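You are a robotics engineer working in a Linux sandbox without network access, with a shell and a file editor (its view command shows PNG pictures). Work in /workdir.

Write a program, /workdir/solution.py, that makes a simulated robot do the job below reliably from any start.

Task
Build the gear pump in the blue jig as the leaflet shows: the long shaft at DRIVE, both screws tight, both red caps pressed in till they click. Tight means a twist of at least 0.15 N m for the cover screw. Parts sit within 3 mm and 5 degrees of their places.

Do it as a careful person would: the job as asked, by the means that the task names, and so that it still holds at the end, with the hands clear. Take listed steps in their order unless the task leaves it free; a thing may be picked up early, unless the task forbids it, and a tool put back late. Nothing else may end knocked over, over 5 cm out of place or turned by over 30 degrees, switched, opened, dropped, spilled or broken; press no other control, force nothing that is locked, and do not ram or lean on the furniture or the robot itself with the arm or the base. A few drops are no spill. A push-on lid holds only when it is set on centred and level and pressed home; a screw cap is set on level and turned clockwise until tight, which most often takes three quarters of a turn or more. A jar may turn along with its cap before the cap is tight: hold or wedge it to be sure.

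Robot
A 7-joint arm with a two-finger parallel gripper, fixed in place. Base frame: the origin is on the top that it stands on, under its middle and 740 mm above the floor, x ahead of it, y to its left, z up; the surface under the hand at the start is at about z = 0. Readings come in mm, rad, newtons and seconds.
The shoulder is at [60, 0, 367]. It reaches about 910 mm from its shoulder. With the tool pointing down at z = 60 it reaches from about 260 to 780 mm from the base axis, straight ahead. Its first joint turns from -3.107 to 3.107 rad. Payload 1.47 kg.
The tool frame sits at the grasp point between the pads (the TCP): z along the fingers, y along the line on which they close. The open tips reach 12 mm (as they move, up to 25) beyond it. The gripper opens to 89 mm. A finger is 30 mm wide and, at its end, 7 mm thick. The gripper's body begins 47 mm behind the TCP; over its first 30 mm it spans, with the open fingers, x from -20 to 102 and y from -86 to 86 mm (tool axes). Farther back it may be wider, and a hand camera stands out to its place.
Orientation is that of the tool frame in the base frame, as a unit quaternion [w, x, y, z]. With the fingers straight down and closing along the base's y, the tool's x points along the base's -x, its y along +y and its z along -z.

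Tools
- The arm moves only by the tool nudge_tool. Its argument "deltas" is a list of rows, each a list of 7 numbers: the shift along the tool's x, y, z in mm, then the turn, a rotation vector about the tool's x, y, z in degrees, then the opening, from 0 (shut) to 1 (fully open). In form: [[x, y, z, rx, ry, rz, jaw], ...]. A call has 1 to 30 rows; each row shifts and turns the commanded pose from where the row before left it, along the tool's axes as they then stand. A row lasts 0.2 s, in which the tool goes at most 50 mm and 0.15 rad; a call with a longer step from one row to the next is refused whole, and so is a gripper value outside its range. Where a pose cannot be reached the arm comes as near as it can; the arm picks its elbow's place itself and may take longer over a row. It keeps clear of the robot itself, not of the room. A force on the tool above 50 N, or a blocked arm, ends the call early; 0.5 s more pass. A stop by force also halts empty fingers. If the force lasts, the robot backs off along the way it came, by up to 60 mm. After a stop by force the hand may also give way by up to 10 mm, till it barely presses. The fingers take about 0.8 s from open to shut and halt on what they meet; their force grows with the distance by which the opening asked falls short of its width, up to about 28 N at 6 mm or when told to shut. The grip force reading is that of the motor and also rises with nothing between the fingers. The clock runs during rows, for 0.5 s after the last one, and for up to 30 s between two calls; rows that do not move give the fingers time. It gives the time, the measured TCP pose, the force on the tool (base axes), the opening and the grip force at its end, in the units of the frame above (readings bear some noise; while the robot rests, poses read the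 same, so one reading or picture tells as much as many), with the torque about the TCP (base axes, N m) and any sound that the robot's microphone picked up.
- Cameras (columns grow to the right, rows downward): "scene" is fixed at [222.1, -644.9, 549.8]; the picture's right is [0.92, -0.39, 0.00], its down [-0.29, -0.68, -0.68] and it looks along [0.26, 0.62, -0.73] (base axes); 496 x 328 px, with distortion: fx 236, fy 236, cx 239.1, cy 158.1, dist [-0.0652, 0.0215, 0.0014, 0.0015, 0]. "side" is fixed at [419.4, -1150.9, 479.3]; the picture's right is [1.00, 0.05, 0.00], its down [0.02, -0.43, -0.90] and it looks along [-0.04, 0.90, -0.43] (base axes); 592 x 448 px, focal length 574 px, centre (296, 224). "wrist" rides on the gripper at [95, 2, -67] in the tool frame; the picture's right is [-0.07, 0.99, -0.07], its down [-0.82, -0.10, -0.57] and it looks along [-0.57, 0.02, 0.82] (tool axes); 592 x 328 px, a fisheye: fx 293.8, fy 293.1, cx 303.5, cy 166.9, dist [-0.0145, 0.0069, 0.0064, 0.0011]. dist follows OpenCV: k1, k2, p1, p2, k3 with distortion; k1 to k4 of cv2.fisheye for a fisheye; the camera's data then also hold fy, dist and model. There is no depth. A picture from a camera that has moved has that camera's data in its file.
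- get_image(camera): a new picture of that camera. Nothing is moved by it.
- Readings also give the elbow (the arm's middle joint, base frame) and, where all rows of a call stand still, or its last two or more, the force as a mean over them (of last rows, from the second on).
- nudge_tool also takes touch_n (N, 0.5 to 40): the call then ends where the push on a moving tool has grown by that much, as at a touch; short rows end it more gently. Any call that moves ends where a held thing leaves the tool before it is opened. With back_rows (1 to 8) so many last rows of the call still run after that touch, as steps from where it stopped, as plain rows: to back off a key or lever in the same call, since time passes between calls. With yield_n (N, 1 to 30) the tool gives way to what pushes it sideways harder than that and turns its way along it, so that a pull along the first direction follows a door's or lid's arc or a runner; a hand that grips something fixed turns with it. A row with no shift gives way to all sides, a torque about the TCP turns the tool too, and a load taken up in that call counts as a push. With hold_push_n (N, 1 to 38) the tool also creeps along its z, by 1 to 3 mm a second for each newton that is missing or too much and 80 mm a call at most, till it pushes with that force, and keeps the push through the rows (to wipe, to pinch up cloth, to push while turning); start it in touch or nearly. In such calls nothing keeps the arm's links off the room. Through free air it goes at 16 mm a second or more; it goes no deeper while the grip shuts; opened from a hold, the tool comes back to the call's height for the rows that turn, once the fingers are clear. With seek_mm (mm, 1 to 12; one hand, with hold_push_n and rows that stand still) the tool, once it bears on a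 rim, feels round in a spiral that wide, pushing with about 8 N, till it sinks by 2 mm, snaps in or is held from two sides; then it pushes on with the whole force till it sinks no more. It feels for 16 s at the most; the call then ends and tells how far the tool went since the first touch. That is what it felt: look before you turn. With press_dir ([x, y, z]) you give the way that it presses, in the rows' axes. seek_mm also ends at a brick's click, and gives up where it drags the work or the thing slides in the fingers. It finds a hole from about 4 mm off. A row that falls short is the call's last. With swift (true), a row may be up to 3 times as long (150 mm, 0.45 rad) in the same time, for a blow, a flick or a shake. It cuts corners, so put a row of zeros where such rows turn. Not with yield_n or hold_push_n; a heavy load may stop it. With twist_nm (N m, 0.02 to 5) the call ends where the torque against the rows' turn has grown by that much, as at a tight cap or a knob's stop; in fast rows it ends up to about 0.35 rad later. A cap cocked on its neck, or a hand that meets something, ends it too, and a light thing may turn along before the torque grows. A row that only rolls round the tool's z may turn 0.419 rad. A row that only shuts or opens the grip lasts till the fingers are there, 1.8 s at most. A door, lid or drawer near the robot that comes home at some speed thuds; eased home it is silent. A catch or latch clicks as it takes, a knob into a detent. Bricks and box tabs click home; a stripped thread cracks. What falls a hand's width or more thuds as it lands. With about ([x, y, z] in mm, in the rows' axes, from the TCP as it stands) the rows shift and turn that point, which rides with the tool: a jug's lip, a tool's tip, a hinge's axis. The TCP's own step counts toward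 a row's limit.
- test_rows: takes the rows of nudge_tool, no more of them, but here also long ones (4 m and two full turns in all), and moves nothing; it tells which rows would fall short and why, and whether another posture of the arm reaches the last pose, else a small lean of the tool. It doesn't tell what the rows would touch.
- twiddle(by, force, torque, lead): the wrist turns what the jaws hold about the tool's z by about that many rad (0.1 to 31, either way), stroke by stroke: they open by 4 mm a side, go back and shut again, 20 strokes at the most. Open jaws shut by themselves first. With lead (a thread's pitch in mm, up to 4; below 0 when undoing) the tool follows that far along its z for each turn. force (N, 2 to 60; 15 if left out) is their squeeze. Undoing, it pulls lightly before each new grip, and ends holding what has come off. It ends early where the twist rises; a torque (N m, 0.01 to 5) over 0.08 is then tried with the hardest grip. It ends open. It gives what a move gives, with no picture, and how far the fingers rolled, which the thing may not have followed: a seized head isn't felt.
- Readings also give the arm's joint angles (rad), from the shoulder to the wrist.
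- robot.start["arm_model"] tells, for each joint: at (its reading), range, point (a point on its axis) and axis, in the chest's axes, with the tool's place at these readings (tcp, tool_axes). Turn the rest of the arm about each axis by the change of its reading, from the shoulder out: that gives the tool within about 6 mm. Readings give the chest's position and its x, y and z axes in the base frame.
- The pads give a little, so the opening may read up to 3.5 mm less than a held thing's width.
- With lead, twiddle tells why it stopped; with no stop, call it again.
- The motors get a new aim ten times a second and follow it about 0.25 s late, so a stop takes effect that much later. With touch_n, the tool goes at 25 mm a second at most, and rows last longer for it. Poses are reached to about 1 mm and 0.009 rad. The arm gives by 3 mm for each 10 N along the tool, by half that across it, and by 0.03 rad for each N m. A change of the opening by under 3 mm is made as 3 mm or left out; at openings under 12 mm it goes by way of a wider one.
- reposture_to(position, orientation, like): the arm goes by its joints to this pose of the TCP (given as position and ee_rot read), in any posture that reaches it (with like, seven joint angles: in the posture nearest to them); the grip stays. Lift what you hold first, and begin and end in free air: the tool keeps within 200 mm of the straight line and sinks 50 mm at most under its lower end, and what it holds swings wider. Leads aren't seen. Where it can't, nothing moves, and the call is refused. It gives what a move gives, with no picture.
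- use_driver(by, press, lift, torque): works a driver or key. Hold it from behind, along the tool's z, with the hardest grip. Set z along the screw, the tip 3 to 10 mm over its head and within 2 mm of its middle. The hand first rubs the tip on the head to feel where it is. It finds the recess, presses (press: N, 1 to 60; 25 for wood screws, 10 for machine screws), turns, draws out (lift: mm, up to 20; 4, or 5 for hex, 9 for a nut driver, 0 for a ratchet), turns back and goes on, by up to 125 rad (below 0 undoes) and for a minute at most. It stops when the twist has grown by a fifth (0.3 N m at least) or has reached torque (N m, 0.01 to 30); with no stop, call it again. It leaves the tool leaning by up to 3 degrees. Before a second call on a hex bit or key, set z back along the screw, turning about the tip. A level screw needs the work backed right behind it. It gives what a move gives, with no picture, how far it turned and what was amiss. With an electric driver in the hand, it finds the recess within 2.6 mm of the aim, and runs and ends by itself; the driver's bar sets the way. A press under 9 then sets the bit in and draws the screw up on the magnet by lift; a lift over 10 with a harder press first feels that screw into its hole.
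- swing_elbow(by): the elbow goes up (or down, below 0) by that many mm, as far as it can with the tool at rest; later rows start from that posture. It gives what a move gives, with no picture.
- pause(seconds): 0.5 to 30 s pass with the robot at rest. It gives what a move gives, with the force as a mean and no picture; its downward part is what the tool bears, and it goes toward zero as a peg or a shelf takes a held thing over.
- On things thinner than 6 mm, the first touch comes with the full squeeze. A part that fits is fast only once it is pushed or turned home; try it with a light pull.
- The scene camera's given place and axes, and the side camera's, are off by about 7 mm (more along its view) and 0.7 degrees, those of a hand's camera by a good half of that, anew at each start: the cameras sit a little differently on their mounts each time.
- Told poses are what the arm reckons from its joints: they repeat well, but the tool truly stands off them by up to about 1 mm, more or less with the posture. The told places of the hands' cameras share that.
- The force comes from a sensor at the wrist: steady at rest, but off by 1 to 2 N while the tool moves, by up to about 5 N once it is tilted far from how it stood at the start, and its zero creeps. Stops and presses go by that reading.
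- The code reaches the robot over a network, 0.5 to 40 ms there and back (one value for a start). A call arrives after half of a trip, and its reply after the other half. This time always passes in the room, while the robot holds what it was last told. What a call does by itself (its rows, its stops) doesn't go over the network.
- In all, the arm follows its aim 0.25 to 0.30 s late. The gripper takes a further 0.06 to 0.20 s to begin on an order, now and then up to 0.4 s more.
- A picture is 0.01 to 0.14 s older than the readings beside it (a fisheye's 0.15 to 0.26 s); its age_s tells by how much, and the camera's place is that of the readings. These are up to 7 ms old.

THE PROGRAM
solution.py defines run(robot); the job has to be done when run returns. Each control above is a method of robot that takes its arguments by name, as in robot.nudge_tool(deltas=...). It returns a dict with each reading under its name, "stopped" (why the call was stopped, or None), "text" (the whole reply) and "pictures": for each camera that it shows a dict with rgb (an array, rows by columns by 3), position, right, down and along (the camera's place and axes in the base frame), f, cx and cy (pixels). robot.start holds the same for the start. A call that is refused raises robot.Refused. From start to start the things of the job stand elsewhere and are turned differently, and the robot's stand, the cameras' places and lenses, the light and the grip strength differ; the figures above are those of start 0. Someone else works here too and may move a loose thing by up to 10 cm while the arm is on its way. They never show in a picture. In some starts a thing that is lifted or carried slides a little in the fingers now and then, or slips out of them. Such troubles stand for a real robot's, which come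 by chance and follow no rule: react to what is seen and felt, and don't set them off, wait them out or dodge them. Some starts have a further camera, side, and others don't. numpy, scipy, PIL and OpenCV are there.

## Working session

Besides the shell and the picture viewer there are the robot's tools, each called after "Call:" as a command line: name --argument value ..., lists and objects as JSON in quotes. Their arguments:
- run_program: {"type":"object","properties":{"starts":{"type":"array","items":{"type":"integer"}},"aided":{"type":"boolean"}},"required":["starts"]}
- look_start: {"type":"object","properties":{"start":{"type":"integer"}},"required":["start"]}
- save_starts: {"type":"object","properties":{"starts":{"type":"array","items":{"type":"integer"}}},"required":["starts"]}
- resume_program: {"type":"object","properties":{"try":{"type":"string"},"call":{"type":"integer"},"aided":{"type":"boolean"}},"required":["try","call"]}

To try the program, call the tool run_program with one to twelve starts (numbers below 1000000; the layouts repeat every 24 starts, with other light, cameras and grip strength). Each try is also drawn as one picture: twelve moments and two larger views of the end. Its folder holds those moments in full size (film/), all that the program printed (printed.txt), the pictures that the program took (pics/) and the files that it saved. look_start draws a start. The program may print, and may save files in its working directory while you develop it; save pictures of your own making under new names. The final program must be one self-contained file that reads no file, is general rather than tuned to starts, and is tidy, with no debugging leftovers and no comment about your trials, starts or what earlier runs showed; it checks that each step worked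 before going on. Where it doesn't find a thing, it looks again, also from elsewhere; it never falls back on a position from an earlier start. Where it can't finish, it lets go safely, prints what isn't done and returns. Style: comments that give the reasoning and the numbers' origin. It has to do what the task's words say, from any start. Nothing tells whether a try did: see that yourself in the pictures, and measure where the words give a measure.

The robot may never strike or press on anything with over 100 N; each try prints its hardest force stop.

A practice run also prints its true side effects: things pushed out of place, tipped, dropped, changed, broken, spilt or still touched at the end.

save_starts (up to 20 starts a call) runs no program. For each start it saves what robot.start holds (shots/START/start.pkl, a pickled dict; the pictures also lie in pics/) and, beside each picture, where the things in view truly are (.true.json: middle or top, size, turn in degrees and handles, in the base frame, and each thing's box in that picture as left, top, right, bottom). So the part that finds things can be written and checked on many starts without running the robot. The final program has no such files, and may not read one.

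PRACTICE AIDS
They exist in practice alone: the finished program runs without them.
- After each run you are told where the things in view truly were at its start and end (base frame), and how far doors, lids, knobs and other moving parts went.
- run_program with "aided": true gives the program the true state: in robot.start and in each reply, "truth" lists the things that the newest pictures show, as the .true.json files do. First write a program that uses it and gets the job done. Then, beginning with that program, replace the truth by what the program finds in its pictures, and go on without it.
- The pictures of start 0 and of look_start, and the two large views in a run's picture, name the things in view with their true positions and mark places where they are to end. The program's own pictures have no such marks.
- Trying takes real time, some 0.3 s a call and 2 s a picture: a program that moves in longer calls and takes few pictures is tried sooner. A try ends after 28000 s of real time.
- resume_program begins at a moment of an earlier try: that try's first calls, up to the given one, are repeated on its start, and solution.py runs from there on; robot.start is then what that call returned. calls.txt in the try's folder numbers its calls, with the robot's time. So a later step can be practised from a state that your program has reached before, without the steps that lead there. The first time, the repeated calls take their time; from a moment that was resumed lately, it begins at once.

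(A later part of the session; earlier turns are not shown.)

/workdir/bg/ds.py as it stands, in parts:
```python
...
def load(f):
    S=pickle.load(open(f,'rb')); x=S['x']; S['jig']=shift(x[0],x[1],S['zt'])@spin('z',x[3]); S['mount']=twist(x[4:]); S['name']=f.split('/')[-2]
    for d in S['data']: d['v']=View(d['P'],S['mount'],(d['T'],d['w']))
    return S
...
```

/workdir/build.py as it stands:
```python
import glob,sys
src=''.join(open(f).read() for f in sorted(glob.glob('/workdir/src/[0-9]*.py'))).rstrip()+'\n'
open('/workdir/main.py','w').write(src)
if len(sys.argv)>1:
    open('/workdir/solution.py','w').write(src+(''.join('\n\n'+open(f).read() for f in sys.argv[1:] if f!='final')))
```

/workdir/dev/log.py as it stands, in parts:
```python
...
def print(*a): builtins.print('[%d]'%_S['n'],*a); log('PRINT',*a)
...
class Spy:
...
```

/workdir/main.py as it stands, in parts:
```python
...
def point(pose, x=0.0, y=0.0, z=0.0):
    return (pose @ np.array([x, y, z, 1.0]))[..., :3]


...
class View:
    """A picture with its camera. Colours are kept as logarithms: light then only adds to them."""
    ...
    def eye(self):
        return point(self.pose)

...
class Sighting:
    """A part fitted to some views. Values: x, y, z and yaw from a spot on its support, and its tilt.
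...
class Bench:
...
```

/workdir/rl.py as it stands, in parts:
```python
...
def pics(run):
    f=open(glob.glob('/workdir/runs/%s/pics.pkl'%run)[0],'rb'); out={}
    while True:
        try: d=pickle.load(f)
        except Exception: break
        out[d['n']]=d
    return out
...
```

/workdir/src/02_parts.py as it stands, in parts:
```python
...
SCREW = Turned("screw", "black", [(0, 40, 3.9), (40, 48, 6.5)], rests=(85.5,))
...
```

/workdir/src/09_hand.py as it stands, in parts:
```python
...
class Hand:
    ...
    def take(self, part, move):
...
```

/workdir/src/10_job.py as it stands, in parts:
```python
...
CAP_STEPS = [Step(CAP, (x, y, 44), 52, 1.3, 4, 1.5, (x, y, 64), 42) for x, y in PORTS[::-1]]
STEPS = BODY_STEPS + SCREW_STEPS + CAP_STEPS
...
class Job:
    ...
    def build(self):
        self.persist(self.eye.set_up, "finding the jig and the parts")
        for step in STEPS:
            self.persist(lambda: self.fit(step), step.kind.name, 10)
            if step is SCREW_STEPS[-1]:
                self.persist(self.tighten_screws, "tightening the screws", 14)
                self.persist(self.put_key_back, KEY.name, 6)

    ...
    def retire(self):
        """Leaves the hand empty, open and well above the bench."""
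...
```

```bash
cd /workdir && cat src/08_grips.py; ls runs | tail -12; for s in 24 28 31 36; do echo == $s; grep -n "tighten_screws" runs/032_start$s/log.txt | head -2 | cut -c1-150; done; sed -n 585,596p runs/032_start24/calls.txt | cut -c1-120
```

```text
# ---------------------------------------------------------------------------------------------
# Choosing grips
# ---------------------------------------------------------------------------------------------
# A grip is the tool's pose in the part's frame. Costs are rough marks for risk; only their order
# matters.

LEANS = (-92, 38)       # beyond these the wrist or the camera comes down onto the bench
RELEASE = 7             # the jaws let go by opening this much wider than the part

Hold = namedtuple("Hold", "width grips costs fit_to_insert")
# Short is how far above its goal a part may be let go; step is the one whose seat the goal is, if any.
Goals = namedtuple("Goals", "poses costs short step")
Move = namedtuple("Move", "pose grip width opening goal short step")


def lean_of(pose):
    return np.degrees(np.arctan2(-pose[..., 2, 0], -pose[..., 2, 2]))


def on_pad(grips, width, points, rim=-1.0):
    """Which points of the part lie within the fingers' outline, grown by the rim. Pads are inset by 1 mm."""
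    local = place(inverse(grips), points)
    depth = tip_reach(width) - local[..., 2]
    return (np.abs(local[..., 0]) < 15 + min(rim, 2.5 * rim)) & (depth > -rim) & (depth < 35)


def slab_holds(kind):
    """Across the width, with the fingers' lowest corner at a height above the underside."""
    along, lean, height = combinations((0, 8, -8, 15, -15, 22, -22, 29, -29), range(-49, 36, 7), (1.5, 4, 8, 12))
    grips = (shift(along, 0, height + 15 * np.abs(np.sin(np.radians(lean)))) @ facing(0, lean)
             @ shift(0, 0, -tip_reach(54)))
    flank = block((-36, 36), (0, 0), (1, kind.length - 1), 2)
    touched = on_pad(grips, 54, flank)
    count = touched.sum(1) + 1e-9
    costs = 80 / count + np.abs(touched @ flank[:, 0] / count) / 6 + (height < 2)
    return [Hold(54, grips[count > 20], costs[count > 20], True)]


@functools.lru_cache
def flank_holds(kind, lying):
    """Across a round section, at any angle to the axis. A standing part is taken by its top section."""
    holds = []
    for low, high, radius in kind.sections[:1] if kind is KEY else kind.sections if lying else kind.sections[-1:]:
        anchors = np.arange(high - 7, low + 5, -12) if high - low > 20 else [(low + high) / 2]
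        widest = 154 if lying else 49
        anchor, lean, aside, depth = combinations(anchors, range(-widest, widest + 1, 7), range(-12, 13, 2), range(-3, 12))
        width = 2 * radius
        grips = shift(0, 0, anchor) @ facing(0, lean) @ shift(-aside, 0, depth - tip_reach(width))
        # The pads must reach past the widest line: by 1.5 mm, or on a gear to the next teeth. More is better.
        line = block((0, 0), (0, 0), (low + 0.7, high - 0.7), 0.5)
        covered = np.array([on_pad(grips, width, line + [past, 0, 0]) & on_pad(grips, width, line - [past, 0, 0])
                            for past in (5 if radius > 12 else 1.5) + np.arange(4)])
        touched, contact = covered[0], covered.mean((0, 2)) * (high - low - 1.4) + 1e-9
        good = (place(inverse(grips), kind.skin)[..., 2] > -35).all(1)      # clear of the gripper's body
        for start, end, wider in kind.sections[kind.sections[:, 2] > radius]:
            out = np.sqrt(wider ** 2 - radius ** 2)
            good &= ~on_pad(grips, width, block((-out, out), (0, 0), (start, end), 3), 1 + wider / 6).any(1)
        off_centre = np.abs((place(inverse(grips), line)[..., 0] * touched).sum(1)) / (touched.sum(1) + 1e-9)
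        firm = good & (touched.mean(1) * (high - low - 1.4) > 4.4)
        holds.append(Hold(width, grips[firm], (14 / contact + off_centre / 10)[firm], high == kind.length or kind is KEY))
        # A pinch with the pads' corners is enough to bring a light part to where it lies better.
        pinched = on_pad(grips, width, line).mean(1) * (high - low - 1.4)
        slight = good & ~firm & (pinched > 2)
        if lying and kind in (DOWEL, SCREW, CAP):
            holds.append(Hold(width, grips[slight], 6 + 14 / pinched[slight], False))
    return holds


def end_holds(kind, tilt):
    """A part that lies flat, by its two ends. The pads must come down to within a millimetre of its axis."""
    lean, aside, depth = combinations(range(-63, 36, 7), range(-13, 14), range(10))
    level = shift(0, 0, kind.length / 2) @ spin("y", -tilt)
    grips = level @ facing([[90], [-90]], lean) @ shift(-aside, 0, depth - tip_reach(kind.length))
    good = on_pad(grips, kind.length, level[:3, 2] + [[0, 0, 0], [0, 0, kind.length]]).all(-1)
    costs = 2 + 3 / (depth + 0.5) + 4 / (15 - np.abs(aside))
    return [Hold(kind.length, grips[good], np.tile(costs, (2, 1))[good], False)]


def handle_holds():
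    """The standing key, its handle in the middle of the pads. Far from the shoulder the hand has to lean."""
    lean = np.arange(-24, 25, 2)
    return [Hold(18, shift(0, 0, Key.HANDLE) @ facing(90, lean) @ shift(0, 0, -5), np.abs(lean) / 10, True)]


def holds_for(kind, tilt):
    if isinstance(kind, Slab):
        return slab_holds(kind)
    if kind is KEY:
        return flank_holds(kind, True) if tilt > 20 else handle_holds()
    return flank_holds(kind, tilt > 20) + (end_holds(kind, tilt) if abs(tilt - 90) < 8 else [])


class Planner:
    """Finds poses for the hand that clear the room and that the arm can take."""
    PLAYS = {5: 0, 3.5: 0.5, 2.5: 1.5, 1.6: 3.5}    # room on either side of a finger, and its cost

    def __init__(self, arm, room):
        self.arm, self.room = arm, room
        # Fingers keep 1.5 mm over things, but only 0.7 over the bench top, which they can feel for.
        self.low = HeightMap(room.table - 0.8, room.obstacles, under=38)
        self.reached = {}

    def awkwardness(self, tools):
        shoulder = self.arm.chain.shoulder
        turn = wrap(heading_of(tools) - bearing(shoulder - point(tools)) - self.arm.favour)
        lean = lean_of(tools)
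        wrist = point(tools, z=-WRIST_LENGTH) - shoulder
        cramp = np.maximum(0, 260 - np.linalg.norm(wrist[..., :2], axis=-1))
        strain = np.maximum(0, np.linalg.norm(wrist, axis=-1) + 15 - WRIST_REACH)
        allowed = (lean > LEANS[0]) & (lean < LEANS[1]) & self.arm.within_reach(tools)
        return np.where(allowed, np.abs(turn) / 150 + np.abs(lean) / 30 + cramp / 60 + strain / 15, np.inf)

    def reaches(self, tool):
        key = tuple(np.round(np.r_[point(tool) / 40, tool[:3, :3].ravel() * 20]))
        if key not in self.reached:
            self.reached[key] = self.arm.posture_for(self.room, tool, 70) is not None
        return self.reached[key]

    def finger_room(self, tools, opening, play):
        return self.low.headroom(place(tools, finger_points(opening)), play) - 1.5

    def body_room(self, tools, opening, play=5):
        return self.room.headroom(place(tools, body_points(opening)), play + 3) - play - 1

    def picks(self, seen, goals):
        """Ways to take the part that clear the room, the best first: (number, pose, grip, width, opening)."""
        kind, tilt = seen.kind, tilt_of(seen.pose)
        holds = holds_for(kind, tilt)
        poses = [seen.pose]
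        if kind.reversible and tilt > 20:
            poses.append(seen.pose @ shift(0, 0, kind.length) @ spin("x", 180))
        families, rows = [], []
        for pose, (number, hold) in itertools.product(poses, enumerate(holds)):
            if 20 < tilt < 160:
                # A round flank can also be taken with the hand tipped sideways, away from something tall.
                sideways = (0, 11, -11) if hold.width < 19 else (0,)
                rolls = bearing(-pose[2, :3]) + sum(combinations((0, 180), sideways))
            else:
                rolls = range(0, 360, 180 if isinstance(kind, (Slab, Key)) else 9)
            for roll in rolls if hold.fit_to_insert or not goals.step else []:
                tools = pose @ spin("z", roll) @ hold.grips
                lean = lean_of(goals.poses[0] @ spin("z", roll) @ hold.grips)
                tipped = np.abs(tools[:, 2, 1])
                costs = hold.costs + 1.2 * self.awkwardness(tools) + np.abs(lean) / 60 + 12 * tipped
                usable = np.isfinite(costs) & (tipped < 0.2) & (lean > LEANS[0]) & (lean < LEANS[1])
                tips = rectangle(-15, 15, -hold.width / 2 - 8, hold.width / 2 + 8, tip_reach(hold.width))
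                usable = np.flatnonzero(usable & (self.low.headroom(place(tools, tips), 1.6) > 1.4))
                for play, extra in self.PLAYS.items():
                    rows.append(np.float32([costs[usable] + extra, np.full(len(usable), len(families)), usable]).T)
                    families.append((pose, roll, number, play))
        rows = np.vstack(rows)
        rows = rows[np.argsort(rows[:, 0])[:150000], 1:].astype(int)
        for first in range(0, len(rows), 800):
            chunk = rows[first:first + 800]
            found = {}
            for family in np.unique(chunk[:, 0]):
                pose, roll, number, play = families[family]
                width = holds[number].width
                opening = max(width + 2 * play, 12.5)       # narrower openings go by way of wider ones
                ranks = np.flatnonzero(chunk[:, 0] == family)
                grips = spin("z", roll) @ holds[number].grips[chunk[ranks, 1]]
                for room in (lambda tools: self.finger_room(tools, opening, play),
                             lambda tools: self.finger_room(tools, width, play),
                             lambda tools: self.body_room(tools, opening, play)):
                    clear = room(pose @ grips) >= 0
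                    ranks, grips = ranks[clear], grips[clear]
                # Only on the idler, whose teeth must mesh, does it matter from which side it is taken.
                side = roll % Gear.period if kind is IDLER_GEAR else 0
                found.update({rank: ((number, chunk[rank, 1], side), pose, grip, width, opening)
                              for rank, grip in zip(ranks, grips)})
            yield from (found[rank] for rank in sorted(found))

    def placing(self, grip, width, goals):
        """The best of the goals for this grip and how far above it the fingers must stop, or None."""
        tools = goals.poses @ grip
        costs = goals.costs + self.awkwardness(tools)
        usable = np.flatnonzero(np.isfinite(costs))
        usable = usable[self.finger_room(tools[usable], width, 1.6) >= -goals.short]
        options = []
        for play, extra in self.PLAYS.items() if len(usable) else []:
            short = -np.min([np.zeros(len(usable)), self.body_room(tools[usable], width + RELEASE, play)]
                            + [self.finger_room(tools[usable], width + wider, play) for wider in (0, RELEASE)], 0)
            options += [(costs[k] + extra + gap / 4, k, gap) for k, gap in zip(usable, short) if gap <= goals.short]
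        return next(((goals.poses[k], gap) for _, k, gap in sorted(options) if self.reaches(raised(tools[k], gap))), None)

    def move(self, seen, goals):
        """The best way to take the part and bring it to one of the goals, or None."""
        hopeless = set()
        for number, pose, grip, width, opening in self.picks(seen, goals):
            if number not in hopeless and self.reaches(pose @ grip):
                placing = self.placing(grip, width, goals)
                if placing:
                    return Move(pose, grip, width, opening, *placing, goals.step)
                hopeless.add(number)
        return None

    def touch(self, target):
        """A pose in which the shut fingertips rest on the target point."""
        heading, aside = combinations(range(0, 360, 10), (0, 4, -4, 8, -8))
        tools = shift(*target) @ facing(heading) @ shift(aside, 0, -tip_reach(0))
        options = [(self.awkwardness(tools[k]) + abs(aside[k]) / 4 + extra, k) for play, extra in self.PLAYS.items()
                   for k in np.flatnonzero((self.finger_room(tools, 0, play) > -2) & (self.body_room(tools, 0) > 0))]
        for _, k in sorted(options):
            if self.reaches(tools[k]):
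                return tools[k]
        raise NoWay("the fingers cannot get at the part")

    def stroke(self, head, grip, width):
        """The widest clockwise stroke of the key in a screw's head: the key's first yaw, and the angle."""
        yaws = np.arange(0, 360, 15)
        handiest = yaws[np.argsort(self.awkwardness(shift(*head) @ spin("z", yaws) @ grip))[:13]]
        for angle, middle in itertools.product((240, 180, 120, 60), handiest):
            first = middle + angle / 2 + 15
            tools = shift(*head) @ spin("z", first - np.arange(-10, angle + 41, 10)) @ grip
            posture = self.arm.posture_for(self.room, tools[0], 40) if self.body_room(tools, width).min() > 5 else None
            for tool in tools if posture is not None else []:
                posture, there = self.arm.chain.follow(tool, posture, 6)
                if not there[0] or self.room.headroom(self.arm.chain.forearm_points(posture), 0)[0] < 10:
                    posture = None
                    break
            if posture is not None:
                return first, angle
        raise NoWay("there is no room to turn the screw")

    def handiness(self, spots):
        """A mark for places on the bench: room for the fingers and the hand, at an easy distance from the shoulder."""
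        distance = np.linalg.norm(spots[..., :2] - self.arm.chain.shoulder[:2], axis=-1)
        merit = -np.maximum(0, np.abs(distance - 430) - 70) / 4 - np.maximum(0, distance - WRIST_REACH)
        for height, enough in ((1, 75), (90, 100)):
            free = (self.room.heights <= self.room.table + height).astype(np.uint8)[self.room.layer(0)]
            space = cv2.distanceTransform(free, cv2.DIST_L2, 5)
            merit = merit + np.minimum(View.sample(space, spots[..., :2] - HeightMap.CORNER), enough)
        return merit

    def free_spots(self, frame, count=3):
        """The handiest places near the jig."""
        spots = place(frame, block((-260, 420), (-170, 170), (0, 0), 10))
        merit = self.handiness(spots) - np.linalg.norm(spots - point(frame), axis=1) / 30
        for _ in range(count):
            best = spots[merit.argmax()]
            merit[np.linalg.norm(spots - best, axis=1) < 70] = -np.inf
            yield best

    def rake(self, seen):
        """A stroke of the shut fingers' corner that shoves the part to a handier place: its first and last pose.

        In plan the part is taken as a rod that drags on its two ends, and the corner as a 14 mm disc.
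        """
        kind = seen.kind
        if isinstance(kind, Slab):
            rod, radius = [[-19, 0, 0], [19, 0, 0]], 27
        else:
            rod, radius = [[0, 0, 5], [0, 0, kind.length - 5]], kind.sections[:, 2].mean()
        rod = place(seen.pose, rod) * [1, 1, 0] + [0, 0, seen.spot[2, 3] + 1.2]
        way, aside = combinations(range(0, 360, 10), np.linspace(-1, 1, 9) * (np.linalg.norm(rod[1] - rod[0]) / 2 + 2))
        run_up = np.linalg.norm(rod[1] - rod[0]) / 2 + radius + 25
        paths = place(shift(*rod.mean(0)) @ spin("z", way) @ shift(0, aside, 0), block((-run_up, 80), (0, 0), (0, 0), 3))
        rods = shoved(rod, paths, radius + 7)
        gains = (self.handiness(rods) - self.handiness(rod)).mean(-1)
        moved = np.abs(rods - rod).max((2, 3)) > 0.01
        middles = rods[:, :, :1] + np.linspace(0, 1, 5)[:, None] * (rods[:, :, 1:] - rods[:, :, :1])
        unhindered = self.low.headroom(middles, round(radius - 2)) > 0
        crowded = Planner(self.arm, HeightMap(self.room.table, self.room.obstacles + kind.obstacles(seen.pose)))
        options = []
        promising = np.argsort(-(gains * np.cumprod(unhindered | ~moved, 1)).max(1))[:90]
        # The fingers land as close before the part as they can.
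        before = np.maximum(0, moved[promising].argmax(1)[:, None] - [2, 4, 7])
        for turn, lean, tip in itertools.product(range(-108, 109, 18), (-12, -25, -40, -55, 15, 30), (0, 17, -17, 32, -32)):
            hand = (spin("z", bearing(self.arm.chain.shoulder - rod[0]) + turn) @ spin("x", tip) @ facing(0, lean)
                    @ shift(-15 * np.sign(lean), 0, -tip_reach(0)))
            hand = raised(hand, -place(hand, finger_points(0))[:, 2].min())
            tools = shift(*np.moveaxis(paths[promising[:, None], before], -1, 0)) @ hand
            lands = self.arm.within_reach(tools)
            lands[lands] = crowded.finger_room(tools[lands], 0, 2.5) > 0
            lands[lands] = self.body_room(tools[lands], 0, 2.5) > 0
            for rank in np.flatnonzero(lands.any(1))[:12]:
                k, first = promising[rank], before[rank, lands[rank].argmax()]
                tools = shift(*paths[k, first:].T) @ hand
                clear = (self.finger_room(tools, 0, 2.5) > 0) & (self.body_room(tools, 0, 2.5) > 0)
                won = gains[k, first:] * np.cumprod(clear & self.arm.within_reach(tools) & (unhindered | ~moved)[k, first:])
                if won.max() > 2:
                    options.append((3 * self.awkwardness(tools[0]) + abs(tip) / 3 - won.max(), tools[0], tools[won.argmax()]))
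        for _, start, stop in sorted(options, key=lambda option: option[0]):
            if self.reaches(start) and self.reaches(stop):
                return start, stop
        raise NoWay("the fingers can neither take the part nor shove it")


def shoved(rod, paths, reach):
    """Where a rod's two ends get to, step by step, as it keeps that far from a point on each path."""
    rods, length, history = np.tile(rod, (len(paths), 1, 1)), np.linalg.norm(rod[1] - rod[0]), []
    for fingers in np.swapaxes(paths, 0, 1):
        share = np.clip(((fingers - rods[:, 0]) * (rods[:, 1] - rods[:, 0])).sum(1) / (length ** 2 + 1e-9), 0, 1)
        weights = np.c_[1 - share, share][..., None]
        gap = (weights * rods).sum(1) - fingers
        push = unit(gap) * np.maximum(0, reach - np.linalg.norm(gap, axis=1, keepdims=True))
        rods = rods + weights / (weights ** 2).sum(1, keepdims=True) * push[:, None]
        rods = rods.mean(1, keepdims=True) + unit(rods - rods[:, ::-1]) * length / 2
        history.append(rods)
    return np.stack(history, 1)


031_start36
031_start61
032_start24
032_start25
032_start28
032_start29
032_start30
032_start31
032_start32
032_start34
032_start35
032_start36
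== 24
684: 595  783.3    tighten_screws/put_key_back/find/close_views/visit/travel [280.3 117.8 142.6] F [0.1 0.5 0.8] Tz 0.02 w 0.0 
685: 596  784.3    tighten_screws/put_key_back/find/close_views/visit/travel/move [280.1 118.  142.7] F [0.  0.3 0.5] Tz 0.02 w 0.0 
== 28
744: 647  917.6    tighten_screws/put_key_back/find/close_views/visit/travel [261.4 106.3 164.2] F [ 0.2  0.  -0.4] Tz 0.00 w 0.0 
745: 648  918.6    tighten_screws/put_key_back/find/close_views/visit/travel/move [260.8 105.8 165.8] F [ 0.3 -0.3 -0.2] Tz 0.00 w 0.0 
== 31
760: 654  870.9    tighten_screws/put_key_back/find/close_views/visit/travel [262.3 109.6 163.9] F [0.2 0.6 0.3] Tz -0.06 w 0.0 
761: 655  871.8    tighten_screws/put_key_back/find/close_views/visit/travel/move [261.9 110.3 165. ] F [0.3 0.6 0.4] Tz -0.05 w 0.0 
== 36
785: 689  924.0    tighten_screws/put_key_back/find/close_views/visit/travel [264.   97.2 166. ] F [0.6 0.1 0.5] Tz -0.04 w 0.0 
786: 690  924.9    tighten_screws/put_key_back/find/close_views/visit/travel/move [263.1  96.1 167.7] F [0.1 0.2 0.3] Tz -0.02 w 0.0 
585 772.6 s reposture_to
586 773.5 s nudge_tool
587 776.1 s nudge_tool
588 777.0 s nudge_tool
589 778.7 s reposture_to
590 779.6 s nudge_tool
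591 780.3 s nudge_tool
592 780.3 s get_image
593 783.3 s reposture_to
594 784.3 s nudge_tool
595 785.0 s nudge_tool
596 785.0 s get_image
```

```bash
cd /workdir && cat > dev/x4.py <<'EOF'
import glob
def _pics(run):
    f=open('/workdir/runs/%s/pics.pkl'%run,'rb')
    while True:
        try: d=pickle.load(f)
        except Exception: return
        yield d
def run(robot):
    p=np.array(robot.start['position'])
    best=min(((np.linalg.norm(point(d['T'])-p),r,d['n']) for r in open('/workdir/dev/cands.txt').read().split() for d in _pics(r)))
    print('resume',best); d=next(d for d in _pics(best[1]) if d['n']==best[2]); _S['n']=d['n']
    spy=Spy(robot); spy.start=pickle.load(open('/workdir/runs/%s/start.pkl'%best[1],'rb')); pickle.dump(spy.start,open('start.pkl','wb'))
    job=Job(spy); a=job.arm; a.take(robot.start); a.opening=a.width if a.width>1 else 0
    b=d['bench']; B=job.eye.bench=Bench(b['jig'],b['leaflet']); B.pump=b['pump']; job.eye.mount=d['mount']
    job.eye.shut_view=View(dict(d['P'],rgb=cv2.imdecode(d['P']['png'],1)),d['mount'],(d['T'],d['w']))
    for p,(n,s,seat) in zip(B.parts,b['parts']):
        p.seat=seat
        if s:
            p.seen=Sighting.__new__(Sighting); p.seen.kind=p.kind; p.seen.pose,p.seen.spot,p.seen.tilt,p.seen.floor=s; p.where=p.seen.middle
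        if seat is not None:
            step=min((s for s in STEPS if s.kind is p.kind),key=lambda s:np.linalg.norm(point(seat)-s.seat)); job.placed[step]=p
            if p.kind is not SCREW: job.done.add(step)
    old=job.fit; had=set(job.placed)
    job.fit=lambda step: None if step in had else old(step)
    job.eye.set_up=lambda: None
    _S['cap']=robot.start['time']+1500
    if ONLY_KEY: had|=set(CAP_STEPS)
    try:
        try: job.build(); print('built')
        except CannotFinish as e: print('STOP',e)
        job.retire()
    except Exception: print(''.join(l for l in traceback.format_exc().splitlines(True) if '^^' not in l and '~~' not in l)[-700:])
ONLY_KEY=True
EOF
echo 032_start24 032_start28 032_start31 032_start36 > dev/cands.txt
python3 build.py dev/log.py dev/x4.py; for s in 28:646 31:653 36:688; do r=${s%:*}; n=${s#*:}; t=$(awk -v n=$n '$1==n{print $2; exit}' runs/032_start$r/log.txt); grep " $t s" runs/032_start$r/calls.txt; done
```

```text
641 915.1 s nudge_tool
642 915.1 s get_image
650 868.1 s nudge_tool
651 868.1 s get_image
683 921.6 s nudge_tool
684 921.6 s get_image
```

Call:
resume_program --try "032_start24" --call 591 --aided true

```text
start 24: the program ran to its end; ended at 1098 s after 228 calls; force stops 0; side effects: op key on the floor; picture: runs/033_start24/film.png
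truly, at the start (base frame, mm): pump end plate middle [342.0, -153.0, 9.0], turned 149.0 degrees; pump housing middle [196.0, -393.0, 9.0], turned -89.0 degrees; drive gear middle [283.0, -495.0, 34.0], turned 156.0 degrees; idler gear middle [419.0, -570.0, 27.0], turned -46.0 degrees; pump cover middle [159.0, -193.0, 9.0], turned -30.0 degrees; bearing bush middle [317.0, -226.0, 7.0], turned 28.0 degrees; pump dowel middle [435.0, -456.0, 25.0], turned -46.0 degrees; bearing bush middle [330.0, -565.0, 7.0], turned -9.0 degrees; pump dowel middle [466.0, -488.0, 25.0], turned -46.0 degrees; cover screw middle [445.0, -400.0, 5.0], turned -140.0 degrees; cover screw middle [480.0, -621.0, 5.0], turned 113.0 degrees; port cap middle [425.0, -273.0, 8.0], turned 129.0 degrees; port cap middle [525.0, -420.0, 18.0], turned -46.0 degrees; leaflet middle [598.0, -152.0, 132.0], turned -40.0 degrees; yellow hex key middle [608.0, -500.0, 62.0], turned -46.0 degrees
truly, at the end (base frame, mm): pump end plate middle [340.0, -328.0, 19.0], turned 134.0 degrees; pump housing middle [340.0, -328.0, 37.0], turned -46.0 degrees; drive gear middle [331.0, -320.0, 50.0], turned -159.0 degrees; idler gear middle [348.0, -337.0, 37.0], turned -22.0 degrees; pump cover middle [339.0, -329.0, 55.0], turned -46.0 degrees; bearing bush middle [331.0, -319.0, 21.0], turned 62.0 degrees; pump dowel middle [305.0, -316.0, 35.0], turned -57.0 degrees; bearing bush middle [349.0, -337.0, 21.0], turned 5.0 degrees; pump dowel middle [374.0, -341.0, 35.0], turned -46.0 degrees; cover screw middle [329.0, -293.0, 51.0], turned -61.0 degrees; cover screw middle [351.0, -363.0, 51.0], turned -133.0 degrees; port cap middle [425.0, -273.0, 8.0], turned 129.0 degrees; port cap middle [525.0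, -420.0, 18.0], turned -46.0 degrees; leaflet middle [598.0, -152.0, 132.0], turned -40.0 degrees
[0] resume (np.float64(0.2236067977500298), '032_start24', 594)
[618] tightening the screws: the part slipped out of the fingers
[820] STOP no hex key was found
```

```bash
cd /workdir && W=200 ./lg 033_start24 600 640 | sed 's/tighten_screws\///'; ./ev 033_start24 618 900 | cut -c1-200; ls runs/033_start24 runs/033_start24/film
```

```text
 600 789.3 put_key_back/find/close_views/travel [257.3 62.1 165.2] F [-0.3 0.4 0.3] T -0.04 -0.04 -0.01 w 0.0 
 602 790.0 put_key_back/find/close_views/picture PIC
 602 790.0 RECOGNISE 2 views 2s hex key [310. 75. 52.] T-0 ev9.8
 603 793.2 tamp/hover/travel [32.6 -17. 114.4] F [-0.2 0.3 0.9] T -0.03 -0.04 0.01 w 0.0 
 604 794.2 tamp/hover/travel [34. -16.4 113.7] F [-0.1 0.2 0.3] T -0.03 -0.03 0.00 w 0.0 
 605 796.8 tamp/feel [34.3 -16.4 89.2] F [-0.1 0.7 1.] T -0.04 0.00 0.01 w 0.0 stopped in row 11: the force on the tool changed by as much as was asked; the commanded pose now lies on t
 606 797.8 tamp [32.7 -17.4 113.9] F [0. 0.5 0.2] T -0.08 0.00 0.00 w 0.0 
 606 797.8 TAMP screw 5.1
 607 799.4 tamp/hover/travel [-33. 13.9 114.4] F [0. 0.6 0.6] T -0.08 -0.02 0.01 w 0.0 
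 608 802.0 tamp/feel [-32.9 14. 89.4] F [-0.1 0.5 0.7] T -0.05 -0.02 0.01 w 0.0 stopped in row 11: the force on the tool changed by as much as was asked; the commanded pose now lies on 
 609 803.0 tamp [-32.6 14.3 113.9] F [-0.1 0.6 0.4] T -0.09 -0.03 0.01 w 0.0 
 609 803.0 TAMP screw 5.3
 610 805.6 take/hover/travel [309.5 75.9 149.3] F [-0.1 0.5 0.8] T -0.05 0.00 -0.01 w 0.0 
 611 806.6 take/hover/travel [308.7 74.3 149.] F [-0.2 0.4 0.5] T -0.04 -0.03 0.01 w 40.0 
 612 807.5 take/settle [309.2 74.6 149.1] F [-0.3 0.1 0.2] T -0.01 -0.04 0.01 w 40.0 
 613 808.4 take/settle [308.9 75. 149.2] F [-0.1 0.3 0.7] T -0.03 -0.02 0.01 w 40.0 
 614 811.0 take/feel [309.6 75.1 106.5] F [-0.5 0.1 0.5] T 0.01 -0.07 0.01 w 40.0 
 615 812.3 take/jaws [309.5 75.2 106.3] F [-0.5 0. 0.2] T 0.04 -0.08 0.01 w 18.0 
 616 815.0 take [309.9 75.4 160.3] F [-0.3 0.3 -0.3] T -0.03 -0.05 0.00 w 18.0 
 617 816.3 drive/hover/travel/glide [309.6 75.5 163.8] F [-0.3 0.6 -0.3] T -0.07 -0.06 0.00 w 18.0 
 618 819.6 drive/hover/travel [72. -13.4 199.9] F [0.3 0. 0.8] T -0.02 0.02 0.02 w 0.0 the held thing left the tool; the commanded pose is now the measured one heard: thud, thud
 618 819.6 PRINT tightening the screws: the part slipped out of the fingers
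 619 824.1 put_key_back/find/close_views/travel [32.1 21.8 115.2] F [-0.4 0.3 0.6] T 0.02 -0.07 0.03 w 0.0 heard: thud, thud
 620 825.0 put_key_back/find/close_views/travel [31.8 21.9 113.8] F [-0.5 0.4 0.4] T -0.01 -0.08 0.04 w 0.0 
 622 825.8 put_key_back/find/close_views/picture PIC
 623 829.1 put_key_back/find/close_views/travel [42.8 -58. 104.9] F [-0.2 0.1 0.1] T -0.02 -0.04 -0.01 w 0.0 
 624 830.0 put_key_back/find/close_views/travel [42.8 -58.2 90.6] F [0.1 0.8 0.3] T -0.11 0.02 -0.04 w 0.0 
 626 830.8 put_key_back/find/close_views/picture PIC
 626 830.8 RECOGNISE 2 views 0s hex key LOST
 627 832.2 put_key_back/find/search_near/sweep/travel/glide [42.6 -57.8 100.3] F [-0.1 0.5 0.4] T -0.07 0.00 -0.02 w 0.0 
 628 834.3 put_key_back/find/search_near/sweep/travel [-21.9 -11.9 178.] F [-0.4 0. 0.2] T 0.03 -0.06 0.02 w 0.0 
 629 835.5 put_key_back/find/search_near/sweep/travel [-21.3 -11.6 177.9] F [-0.1 0.4 0.4] T -0.01 -0.01 -0.01 w 0.0 
 631 836.2 put_key_back/find/search_near/sweep/picture PIC
 632 839.3 put_key_back/find/search_near/sweep/travel [45.5 -23.3 178.] F [-0.4 0.5 1.] T 0.02 -0.08 0.05 w 0.0 
 633 840.2 put_key_back/find/search_near/sweep/travel [45.2 -23.4 177.9] F [-0.4 0.8 0.7] T -0.04 -0.08 0.06 w 0.0 
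 635 840.9 put_key_back/find/search_near/sweep/picture PIC
 636 846.2 put_key_back/find/search_near/sweep/travel [29.4 34. 178.4] F [0.1 0.2 0.3] T -0.03 0.02 0.00 w 0.0 
 637 847.1 put_key_back/find/search_near/sweep/travel [29.6 33.9 177.3] F [0. 0.5 0.2] T -0.07 0.02 -0.01 w 0.0 
 639 847.9 put_key_back/find/search_near/sweep/picture PIC
 640 851.2 put_key_back/find/search_near/sweep/travel [120.8 -53. 177.8] F [-0.5 0. 0.5] T 0.03 -0.05 0.05 w 0.0 
 618 819.6 PRINT tightening the screws: the part slipped out of the fingers
 626 830.8 RECOGNISE 2 views 0s hex key LOST
 643 852.8 RECOGNISE 4 views 0s hex key LOST
 643 852.8 RECOGNISE 4 views 0s hex key LOST
 643 852.8 RECOGNISE 4 views 0s hex key LOST
 643 852.8 RECOGNISE 4 views 0s hex key LOST
 643 852.8 RECOGNISE 4 views 0s hex key LOST
 643 852.8 RECOGNISE 4 views 2s hex key LOST
 643 852.8 RECOGNISE 4 views 0s hex key LOST
 651 863.4 RECOGNISE 2 views 2s hex key LOST
 665 879.0 RECOGNISE 4 views 2s hex key LOST
 665 879.0 RECOGNISE 4 views 0s hex key LOST
 665 879.0 RECOGNISE 4 views 0s hex key LOST
 665 879.0 RECOGNISE 4 views 0s hex key LOST
 665 879.0 RECOGNISE 4 views 0s hex key LOST
 665 879.0 RECOGNISE 4 views 1s hex key LOST
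 665 879.0 RECOGNISE 4 views 0s hex key LOST
 719 950.7 RECOGNISE 14 views 7s cap [19. 98.7 -2.] T90 ev4.0; cap [195. 70.1 8.] T0 ev4.6; hex key LOST
 766 1021.5 RECOGNISE 12 views 6s cap [19.2 98.7 -2.] T90 ev4.3; cap [195.5 70.4 8.] T0 ev5.1; hex key LOST
 820 1090.3 RECOGNISE 14 views 6s cap [19.2 99.2 -2.] T90 ev4.1; cap [195.2 70.5 8.] T-0 ev4.3; hex key LOST
 820 1090.3 PRINT STOP no hex key was found
runs/033_start24:
calls.txt
film
film.png
log.txt
pics
pics.pkl
printed.txt
solution.py
start.pkl

runs/033_start24/film:
00_0s.png
01_40s.png
02_82s.png
03_135s.png
04_190s.png
05_265s.png
06_368s.png
07_505s.png
08_695s.png
09_816s.png
10_962s.png
11_1098s.png
```

```bash
cd /workdir && sed -n 613,618p runs/033_start24/calls.txt; cat > dev/x5.py <<'EOF'
def run(robot):
    print(robot.start['text'][:600])
    for k in range(6):
        o=robot.get_image(camera='scene'); print(o.get('time'),[(t['middle'],t.get('turn')) for t in o['truth'] if 'key' in t['name']])
        time.sleep(0.15)
EOF
python3 build.py dev/log.py dev/x5.py
```

```text
613 815.0 s nudge_tool
614 816.3 s nudge_tool
615 819.6 s reposture_to
616 824.1 s reposture_to
617 825.0 s nudge_tool
618 825.8 s nudge_tool
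```

Call:
resume_program --try "033_start24" --call 615 --aided true

```text
start 24: the program crashed; ended at 820 s after 1 calls; force stops 0; side effects: op key is still touched; picture: runs/034_start24/film.png
truly, at the start (base frame, mm): pump end plate middle [342.0, -153.0, 9.0], turned 149.0 degrees; pump housing middle [196.0, -393.0, 9.0], turned -89.0 degrees; drive gear middle [283.0, -495.0, 34.0], turned 156.0 degrees; idler gear middle [419.0, -570.0, 27.0], turned -46.0 degrees; pump cover middle [159.0, -193.0, 9.0], turned -30.0 degrees; bearing bush middle [317.0, -226.0, 7.0], turned 28.0 degrees; pump dowel middle [435.0, -456.0, 25.0], turned -46.0 degrees; bearing bush middle [330.0, -565.0, 7.0], turned -9.0 degrees; pump dowel middle [466.0, -488.0, 25.0], turned -46.0 degrees; cover screw middle [445.0, -400.0, 5.0], turned -140.0 degrees; cover screw middle [480.0, -621.0, 5.0], turned 113.0 degrees; port cap middle [425.0, -273.0, 8.0], turned 129.0 degrees; port cap middle [525.0, -420.0, 18.0], turned -46.0 degrees; leaflet middle [598.0, -152.0, 132.0], turned -40.0 degrees; yellow hex key middle [608.0, -500.0, 62.0], turned -46.0 degrees
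truly, at the end (base frame, mm): pump end plate middle [340.0, -328.0, 19.0], turned 134.0 degrees; pump housing middle [340.0, -328.0, 37.0], turned -46.0 degrees; drive gear middle [331.0, -320.0, 50.0], turned -159.0 degrees; pump cover middle [339.0, -329.0, 55.0], turned -46.0 degrees; pump dowel middle [305.0, -316.0, 35.0], turned -57.0 degrees; pump dowel middle [374.0, -341.0, 35.0], turned -46.0 degrees; cover screw middle [329.0, -293.0, 51.0], turned -61.0 degrees; cover screw middle [351.0, -363.0, 51.0], turned -133.0 degrees; port cap middle [425.0, -273.0, 8.0], turned 129.0 degrees; port cap middle [525.0, -420.0, 18.0], turned -46.0 degrees; yellow hex key middle [351.0, -363.0, 153.0], turned 90.0 degrees; leaflet middle [598.0, -152.0, 132.0], turned -40.0 degrees
[0] time: 820.0
position: [350.9, -363.7, 206.9]
ee_rot: [-0.063, 0.703, 0.706, 0.063]
contact_force: [-0.1, 0.3, -0.3]
wrist_torque: [-0.05, -0.03, 0.0]
width: 18.0
finger_force: 28.4
joint angles: [-0.953, 0.246, 0.014, 2.075, 0.124, 0.969, -2.59]
elbow: [132.1, -99.1, 638.1]
chest position: [0.1, -0.0, 367.1]
chest axes: [[1.0, 0.0, 0.0], [0.0, 1.0, 0.0], [0.0, 0.0, 1.0]]
Traceback (most recent call last):
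  File "solution.py", line 2515, in run
    o=robot.get_image(camera='scene'); print(o.get('time'),[(t['middle'],t.get('turn')) for t in o['truth'] if 'key' in t['name']])
                                                             ~^^^^^^^^^^
KeyError: 'middle'
```

```bash
cd /workdir && grep -H "left the tool\|thud" runs/0[23]*/log.txt | sed -E 's/  +/ /g; s/runs\///; s/\/log.txt//; s/the commanded pose is now the measured one//; s/F \[[^]]*\]//' | cut -c1-190
```

```text
022_start0: 605 712.4 take/move [ -10. -116.4 74.4]  Tz -0.02 w 0.0 stopped in row 5: the held thing left the tool; 
030_start10: 226 318.9 fit/clear_hand/lay_down/hover/travel/move [-99.3 130.2 55.1]  Tz 0.01 w 0.0 stopped in row 6: the held thing left the tool; 
030_start10:1157 1662.4 retire/let_go/move [314.4 75.7 210.6]  Tz 0.01 w 39.0 heard: thud
030_start12: 659 868.5 fit/advance/lay_down/hover/travel/move [ 0.3 -130.4 155.1]  Tz -0.01 w 0.0 stopped in row 4: the held thing left the tool; 
030_start12:1069 1420.0 fit/advance/lay_down/hover/travel [ -9.6 -50. 155.1]  Tz -0.03 w 0.0 the held thing left the tool; 
032_start24: 454 593.9 fit/advance/insert/hover/travel/glide [139. 28.7 162.5]  Tz 0.01 w 0.0 stopped in row 6: the held thing left the tool; 
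032_start24:1698 2318.1 retire/let_go/jaws [308.8 82. 157.4]  Tz 0.00 w 38.9 heard: thud, thud, thud
032_start36: 393 509.6 fit/advance/take/move [ 230.6 -110.1 74. ]  Tz -0.01 w 0.0 stopped in row 6: the held thing left the tool; 
032_start36: 515 685.1 fit/advance/lay_down/hover/travel [ 5. -126.3 33.5]  Tz 0.00 w 2.3 the held thing left the tool; 
032_start36: 542 720.8 fit/advance/insert/hover/travel/glide [ 13.6 -90.9 91.4]  Tz 0.01 w 0.0 stopped in row 8: the held thing left the tool; 
033_start24: 618 819.6 tighten_screws/drive/hover/travel [ 72. -13.4 199.9]  T -0.02 0.02 0.02 w 0.0 the held thing left the tool;  heard: thud, thud
033_start24: 619 824.1 tighten_screws/put_key_back/find/close_views/visit/travel [ 32.1 21.8 115.2]  T 0.02 -0.07 0.03 w 0.0 heard: thud, thud
```

```bash
cd /workdir && python3 rl.py 033_start24 622 626 631 635
```

```text
(no output)
```

View /workdir/v/a.png

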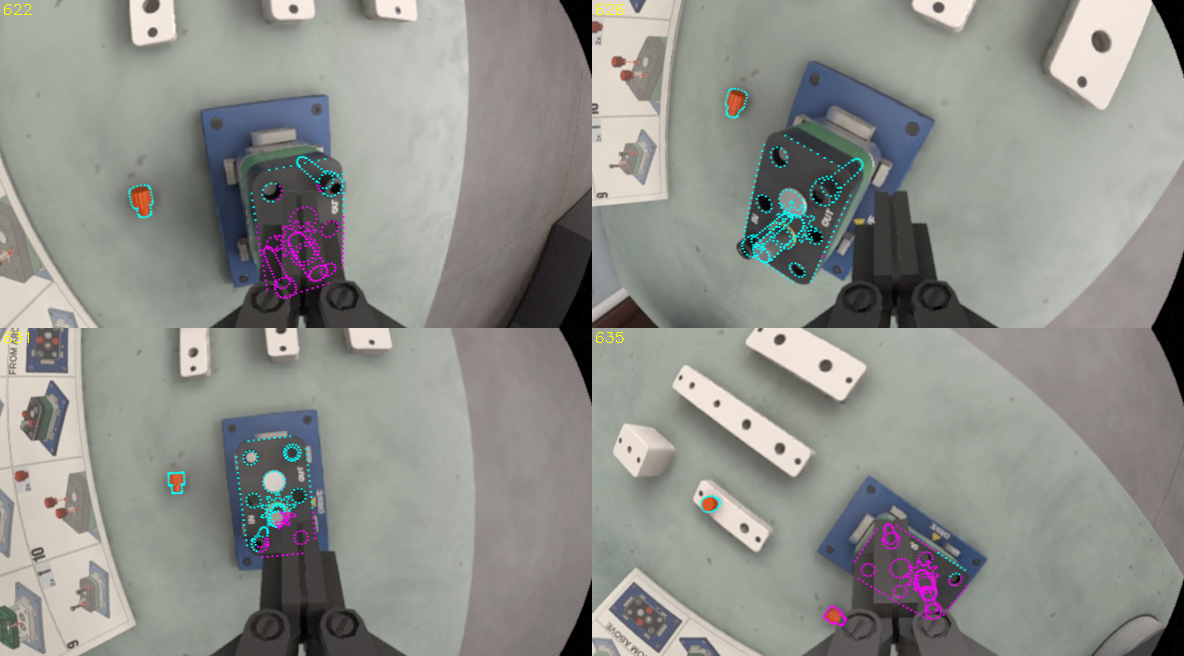

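```bash
cd /workdir && python3 build.py dev/log.py dev/x4.py
```

```text
(no output)
```

Call:
resume_program --try "032_start24" --call 591 --aided true

```text
start 24: the program ran to its end; ended at 1319 s after 283 calls; force stops 0; side effects: none; picture: runs/035_start24/film.png
truly, at the start (base frame, mm): pump end plate middle [342.0, -153.0, 9.0], turned 149.0 degrees; pump housing middle [196.0, -393.0, 9.0], turned -89.0 degrees; drive gear middle [283.0, -495.0, 34.0], turned 156.0 degrees; idler gear middle [419.0, -570.0, 27.0], turned -46.0 degrees; pump cover middle [159.0, -193.0, 9.0], turned -30.0 degrees; bearing bush middle [317.0, -226.0, 7.0], turned 28.0 degrees; pump dowel middle [435.0, -456.0, 25.0], turned -46.0 degrees; bearing bush middle [330.0, -565.0, 7.0], turned -9.0 degrees; pump dowel middle [466.0, -488.0, 25.0], turned -46.0 degrees; cover screw middle [445.0, -400.0, 5.0], turned -140.0 degrees; cover screw middle [480.0, -621.0, 5.0], turned 113.0 degrees; port cap middle [425.0, -273.0, 8.0], turned 129.0 degrees; port cap middle [525.0, -420.0, 18.0], turned -46.0 degrees; leaflet middle [598.0, -152.0, 132.0], turned -40.0 degrees; yellow hex key middle [608.0, -500.0, 62.0], turned -46.0 degrees
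truly, at the end (base frame, mm): pump end plate middle [340.0, -328.0, 19.0], turned 133.0 degrees; pump housing middle [340.0, -328.0, 37.0], turned -47.0 degrees; drive gear middle [331.0, -319.0, 50.0], turned -160.0 degrees; pump cover middle [339.0, -328.0, 55.0], turned -46.0 degrees; cover screw middle [329.0, -292.0, 46.0], turned -77.0 degrees; cover screw middle [351.0, -363.0, 46.0], turned -149.0 degrees; port cap middle [425.0, -273.0, 8.0], turned 129.0 degrees; port cap middle [525.0, -420.0, 18.0], turned -46.0 degrees; yellow hex key middle [609.0, -500.0, 62.0], turned -46.0 degrees; leaflet middle [598.0, -152.0, 132.0], turned -40.0 degrees
[0] resume (np.float64(0.2236067977500298), '032_start24', 594)
[875] built
```

```bash
cd /workdir && ./tv 035_start24 600 900; cat t26.py
```

```text
606 TAMP screw 4.9
609 TAMP screw 4.9| -60 d 3.9 tip [0. 0.] h33.4 -16.9 | -120 d 4.9 tip [0.1 0.2] h33.5 -16.7 | -180 d 5.2 t 0.03 tip [0.1 0.1] h33.4 -16.6 | -240 d 5.4 t 0.03 tip [0.3 0.1] h33.3 -16.5 | -60 d -3.7 tip [0.3 0.2] h33.3 -16.6 
649 FELT [0.3 -2.6 -3.8]| -60 d 4.9 tip [0.3 -2.6] h33.3 -16.6 | -120 d 4.8 tip [0.1 -2.9] h33.1 -16.8 | -180 d 4.8 tip [0.1 -3.] h33.1 -16.6 | -240 d 4.9 t 0.03 tip [0.3 -2.9] h32.9 -16.7 | -60 d 4.8 tip [0.3 -2.9] h32.9 -16.7 | -120 d 4.8 tip [0.4 -3.] h33. -16.7 | -180 d 4.6 tip [0.4 -3.] h33. -16.7 | -240 d 4.7 tip [0.4 -3.] h33. -16.7 | -60 d 5.0 tip [0.5 -3.] h33. -16.7 | -120 d 4.6 tip [0.5 -2.9] h32.9 -16.6 | -181 d 4.7 tip [0.5 -2.9] h32.9 -16.6 | -240 d 4.4 tip [0.5 -2.9] h32.9 -16.6 | -60 d 4.9 tip [0.5 -2.8] h32.8 -16.6 | -120 d 4.8 tip [0.5 -2.8] h32.8 -16.6 | -180 d 4.8 tip [0.5 -2.8] h32.8 -16.6 | -240 d 4.9 tip [0.5 -2.8] h32.8 -16.6 | -60 d 5.0 tip [0.5 -2.8] h32.8 -16.6 | -120 d 4.7 tip [0.5 -2.8] h32.8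 -16.6 | -180 d 4.9 tip [0.5 -2.8] h32.8 -16.6 | -240 d 4.9 tip [0.5 -2.7] h32.8 -16.6 | -24 d 4.8 tip [0.5 -2.7] h32.8 -16.7 STOP|706 6 yaw -29 d 5.1 t 0.25 tip [0.5 -2.7] h32.7 -16.7 |707 6 yaw -35 d 5.1 t 0.33 tip [0.5 -2.7] h32.7 -16.7 |708 -2 yaw -34 d 5.1 tip [0.5 -2.7] h32.7 -16.7 | -60 d -0.1 tip [0.5 -2.7] h-33. 14.3 
736 FELT [0.5 -2.9 -3.6]| -60 d -0.2 tip [0.5 -2.9] h-33. 14.3 | -60 d 0.8 tip [0.5 -1.7] h-33. 14.3 | -120 d 2.4 tip [0.5 -1.7] h-33. 14.3 | -60 d 0.1 tip [0.5 -4.1] h-33. 14.3 | -60 d 3.2 tip [1.6 -2.3] h-33. 14.3 | -120 d 4.6 tip [0.5 -2.1] h-33.9 14.8 | -180 d 4.6 tip [-0.1 -2.1] h-33.4 14.8 | -240 d 4.7 tip [0.1 -2.4] h-33.4 15.1 | -60 d 4.8 tip [0.2 -2.3] h-33.5 15.2 | -120 d 4.7 tip [0.3 -2.3] h-33.5 15.3 | -180 d 4.7 tip [0.3 -2.3] h-33.5 15.3 | -240 d 4.7 tip [0.2 -2.3] h-33.5 15.2 | -60 d 4.8 tip [0.3 -2.3] h-33.5 15.3 | -120 d 4.4 tip [0.3 -2.2] h-33.5 15.3 | -180 d 4.7 tip [0.3 -2.2] h-33.5 15.3 | -240 d 4.8 t 0.03 tip [0.3 -2.2] h-33.5 15.2 | -60 d 4.9 t 0.03 tip [0.4 -2.2] h-33.5 15.3 | -120 d 4.7 tip [0.4 -2.2] h-33.5 15.3 | -180 d 4.8 tip [0.4 -2.2] h-33.4 15.3 | -240 d 4.5 tip [0.4 -2.2] h-33.4 15.3 | -60 d 1.6 tip [0.4 -2.2] h-33.4 15.3 | -120 d 1.5 tip [0.4 -2.2] h-33.4 15.3 
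821 FELT [0.4 -2.6 -3.8]| -60 d 1.2 tip [0.4 -2.6] h-33.4 15.3 | -120 d 2.4 tip [0.4 -2.6] h-33.4 15.3 | -60 d 5.1 tip [0.4 -1.4] h-33.4 15.3 | -120 d 5.3 t 0.03 tip [0.4 -1.6] h-33.5 15.1 | -180 d 5.1 tip [0.5 -1.8] h-33.6 15.4 | -240 d 5.0 tip [0.4 -2.] h-33.4 15.4 | -60 d 5.2 t 0.07 tip [0.3 -1.9] h-33.4 15.4 | -72 d 5.2 tip [0.4 -1.9] h-33.4 15.5 STOP|844 6 yaw -77 d 5.2 t 0.28 tip [0.4 -1.8] h-33.4 15.5 |845 6 yaw -83 d 5.1 t 0.37 tip [0.4 -1.8] h-33.4 15.5 |846 -2 yaw -82 d 5.1 tip [0.4 -1.8] h-33.4 15.5 
856 STOWED d 46.4 [-1.1 1.7 1.]
862 TAMP screw 0.2
865 TAMP screw -0.0
875 PRINT built|
from rl import *
for run in sys.argv[1:]:
    D=pics(run); print(run)
    last=None; cnt=0
    for n,d in D.items():
        t=[t for t in d['truth'] or [] if 'key' in t['name']]
        if not t or not d['bench']: continue
        t=t[0]; B=bench(d); c=np.array(t['centre'])
        if d['held'] and d['held'][0]=='hex key':
            if last: print(last); last=None
            cnt+=1
            if cnt>4: continue
            pose=d['T']@inverse(d['held'][1][1]); e=point(inverse(pose),*c)-[0,0,58]
            print('  ',n,d['tag'].split('/')[-2],'l%.0f'%lean_of(d['T']),'true mid in believed key frame',e.round(1),'tilt',t['tilt'],'believed tilt %.1f'%tilt_of(pose),'handle in tool',point(inverse(d['held'][1][1]),z=107).round(1))
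        elif 'tighten' in d['tag']: last='   %d loose J'%n+str(point(inverse(B.jig),*c).round(1))+' tilt %s'%t['tilt']+' seen '+str(B.key.seen and point(inverse(B.jig)@B.key.seen.pose,z=107).round(1))
    print(t)
```

Call:
resume_program --try "032_start28" --call 641 --aided true

```text
start 28: the program ran to its end; ended at 2411 s after 868 calls; force stops 0; side effects: none; picture: runs/036_start28/film.png
truly, at the start (base frame, mm): pump end plate middle [214.0, -289.0, 2.0], turned 145.0 degrees; pump housing middle [397.0, -269.0, 2.0], turned 124.0 degrees; drive gear middle [398.0, -421.0, 6.0], turned 133.0 degrees; idler gear middle [431.0, -536.0, 14.0], turned 67.0 degrees; pump cover middle [230.0, -447.0, 2.0], turned -7.0 degrees; bearing bush middle [233.0, -154.0, 0.0], turned 87.0 degrees; pump dowel middle [441.0, -469.0, 18.0], turned -49.0 degrees; bearing bush middle [339.0, -414.0, 0.0], turned 32.0 degrees; pump dowel middle [470.0, -502.0, 18.0], turned -49.0 degrees; cover screw middle [542.0, -520.0, -2.0], turned 8.0 degrees; cover screw middle [549.0, -650.0, -2.0], turned -176.0 degrees; port cap middle [501.0, -264.0, 1.0], turned 65.0 degrees; port cap middle [586.0, -423.0, 1.0], turned -61.0 degrees; leaflet middle [621.0, -176.0, 126.0], turned -52.0 degrees
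truly, at the end (base frame, mm): 
[0] resume (np.float64(0.5656854249492461), '032_start28', 646)
[1205] tightening the screws: the key has slid in the fingers and is taken anew
[1488] tightening the screws: the key's tip was not felt
[1515] .py", line 2250, in persist
    return action()
  File "solution.py", line 2381, in tighten_screws
    heads = [point(self.bench.pump, *step.spot) + [0, 0, self.tamp(step)] for step in steps]
  File "solution.py", line 2469, in wrapped
    t=time.process_time(); pre=fn(self,*a,**k); next(pre); r=old(self,*a,**k)
  File "solution.py", line 2375, in tamp
    arm.move(above)
  File "solution.py", line 566, in move
    return self.run(rows, **options)
  File "solution.py", line 541, in run
    self.take(self.robot.nudge_tool(deltas=rows[first:first + 30], **options))
  File "solution.py", line 2452, in call
    if _S['t']>_S.get('cap',2600): raise RuntimeError('time cap')
RuntimeError: time cap
```

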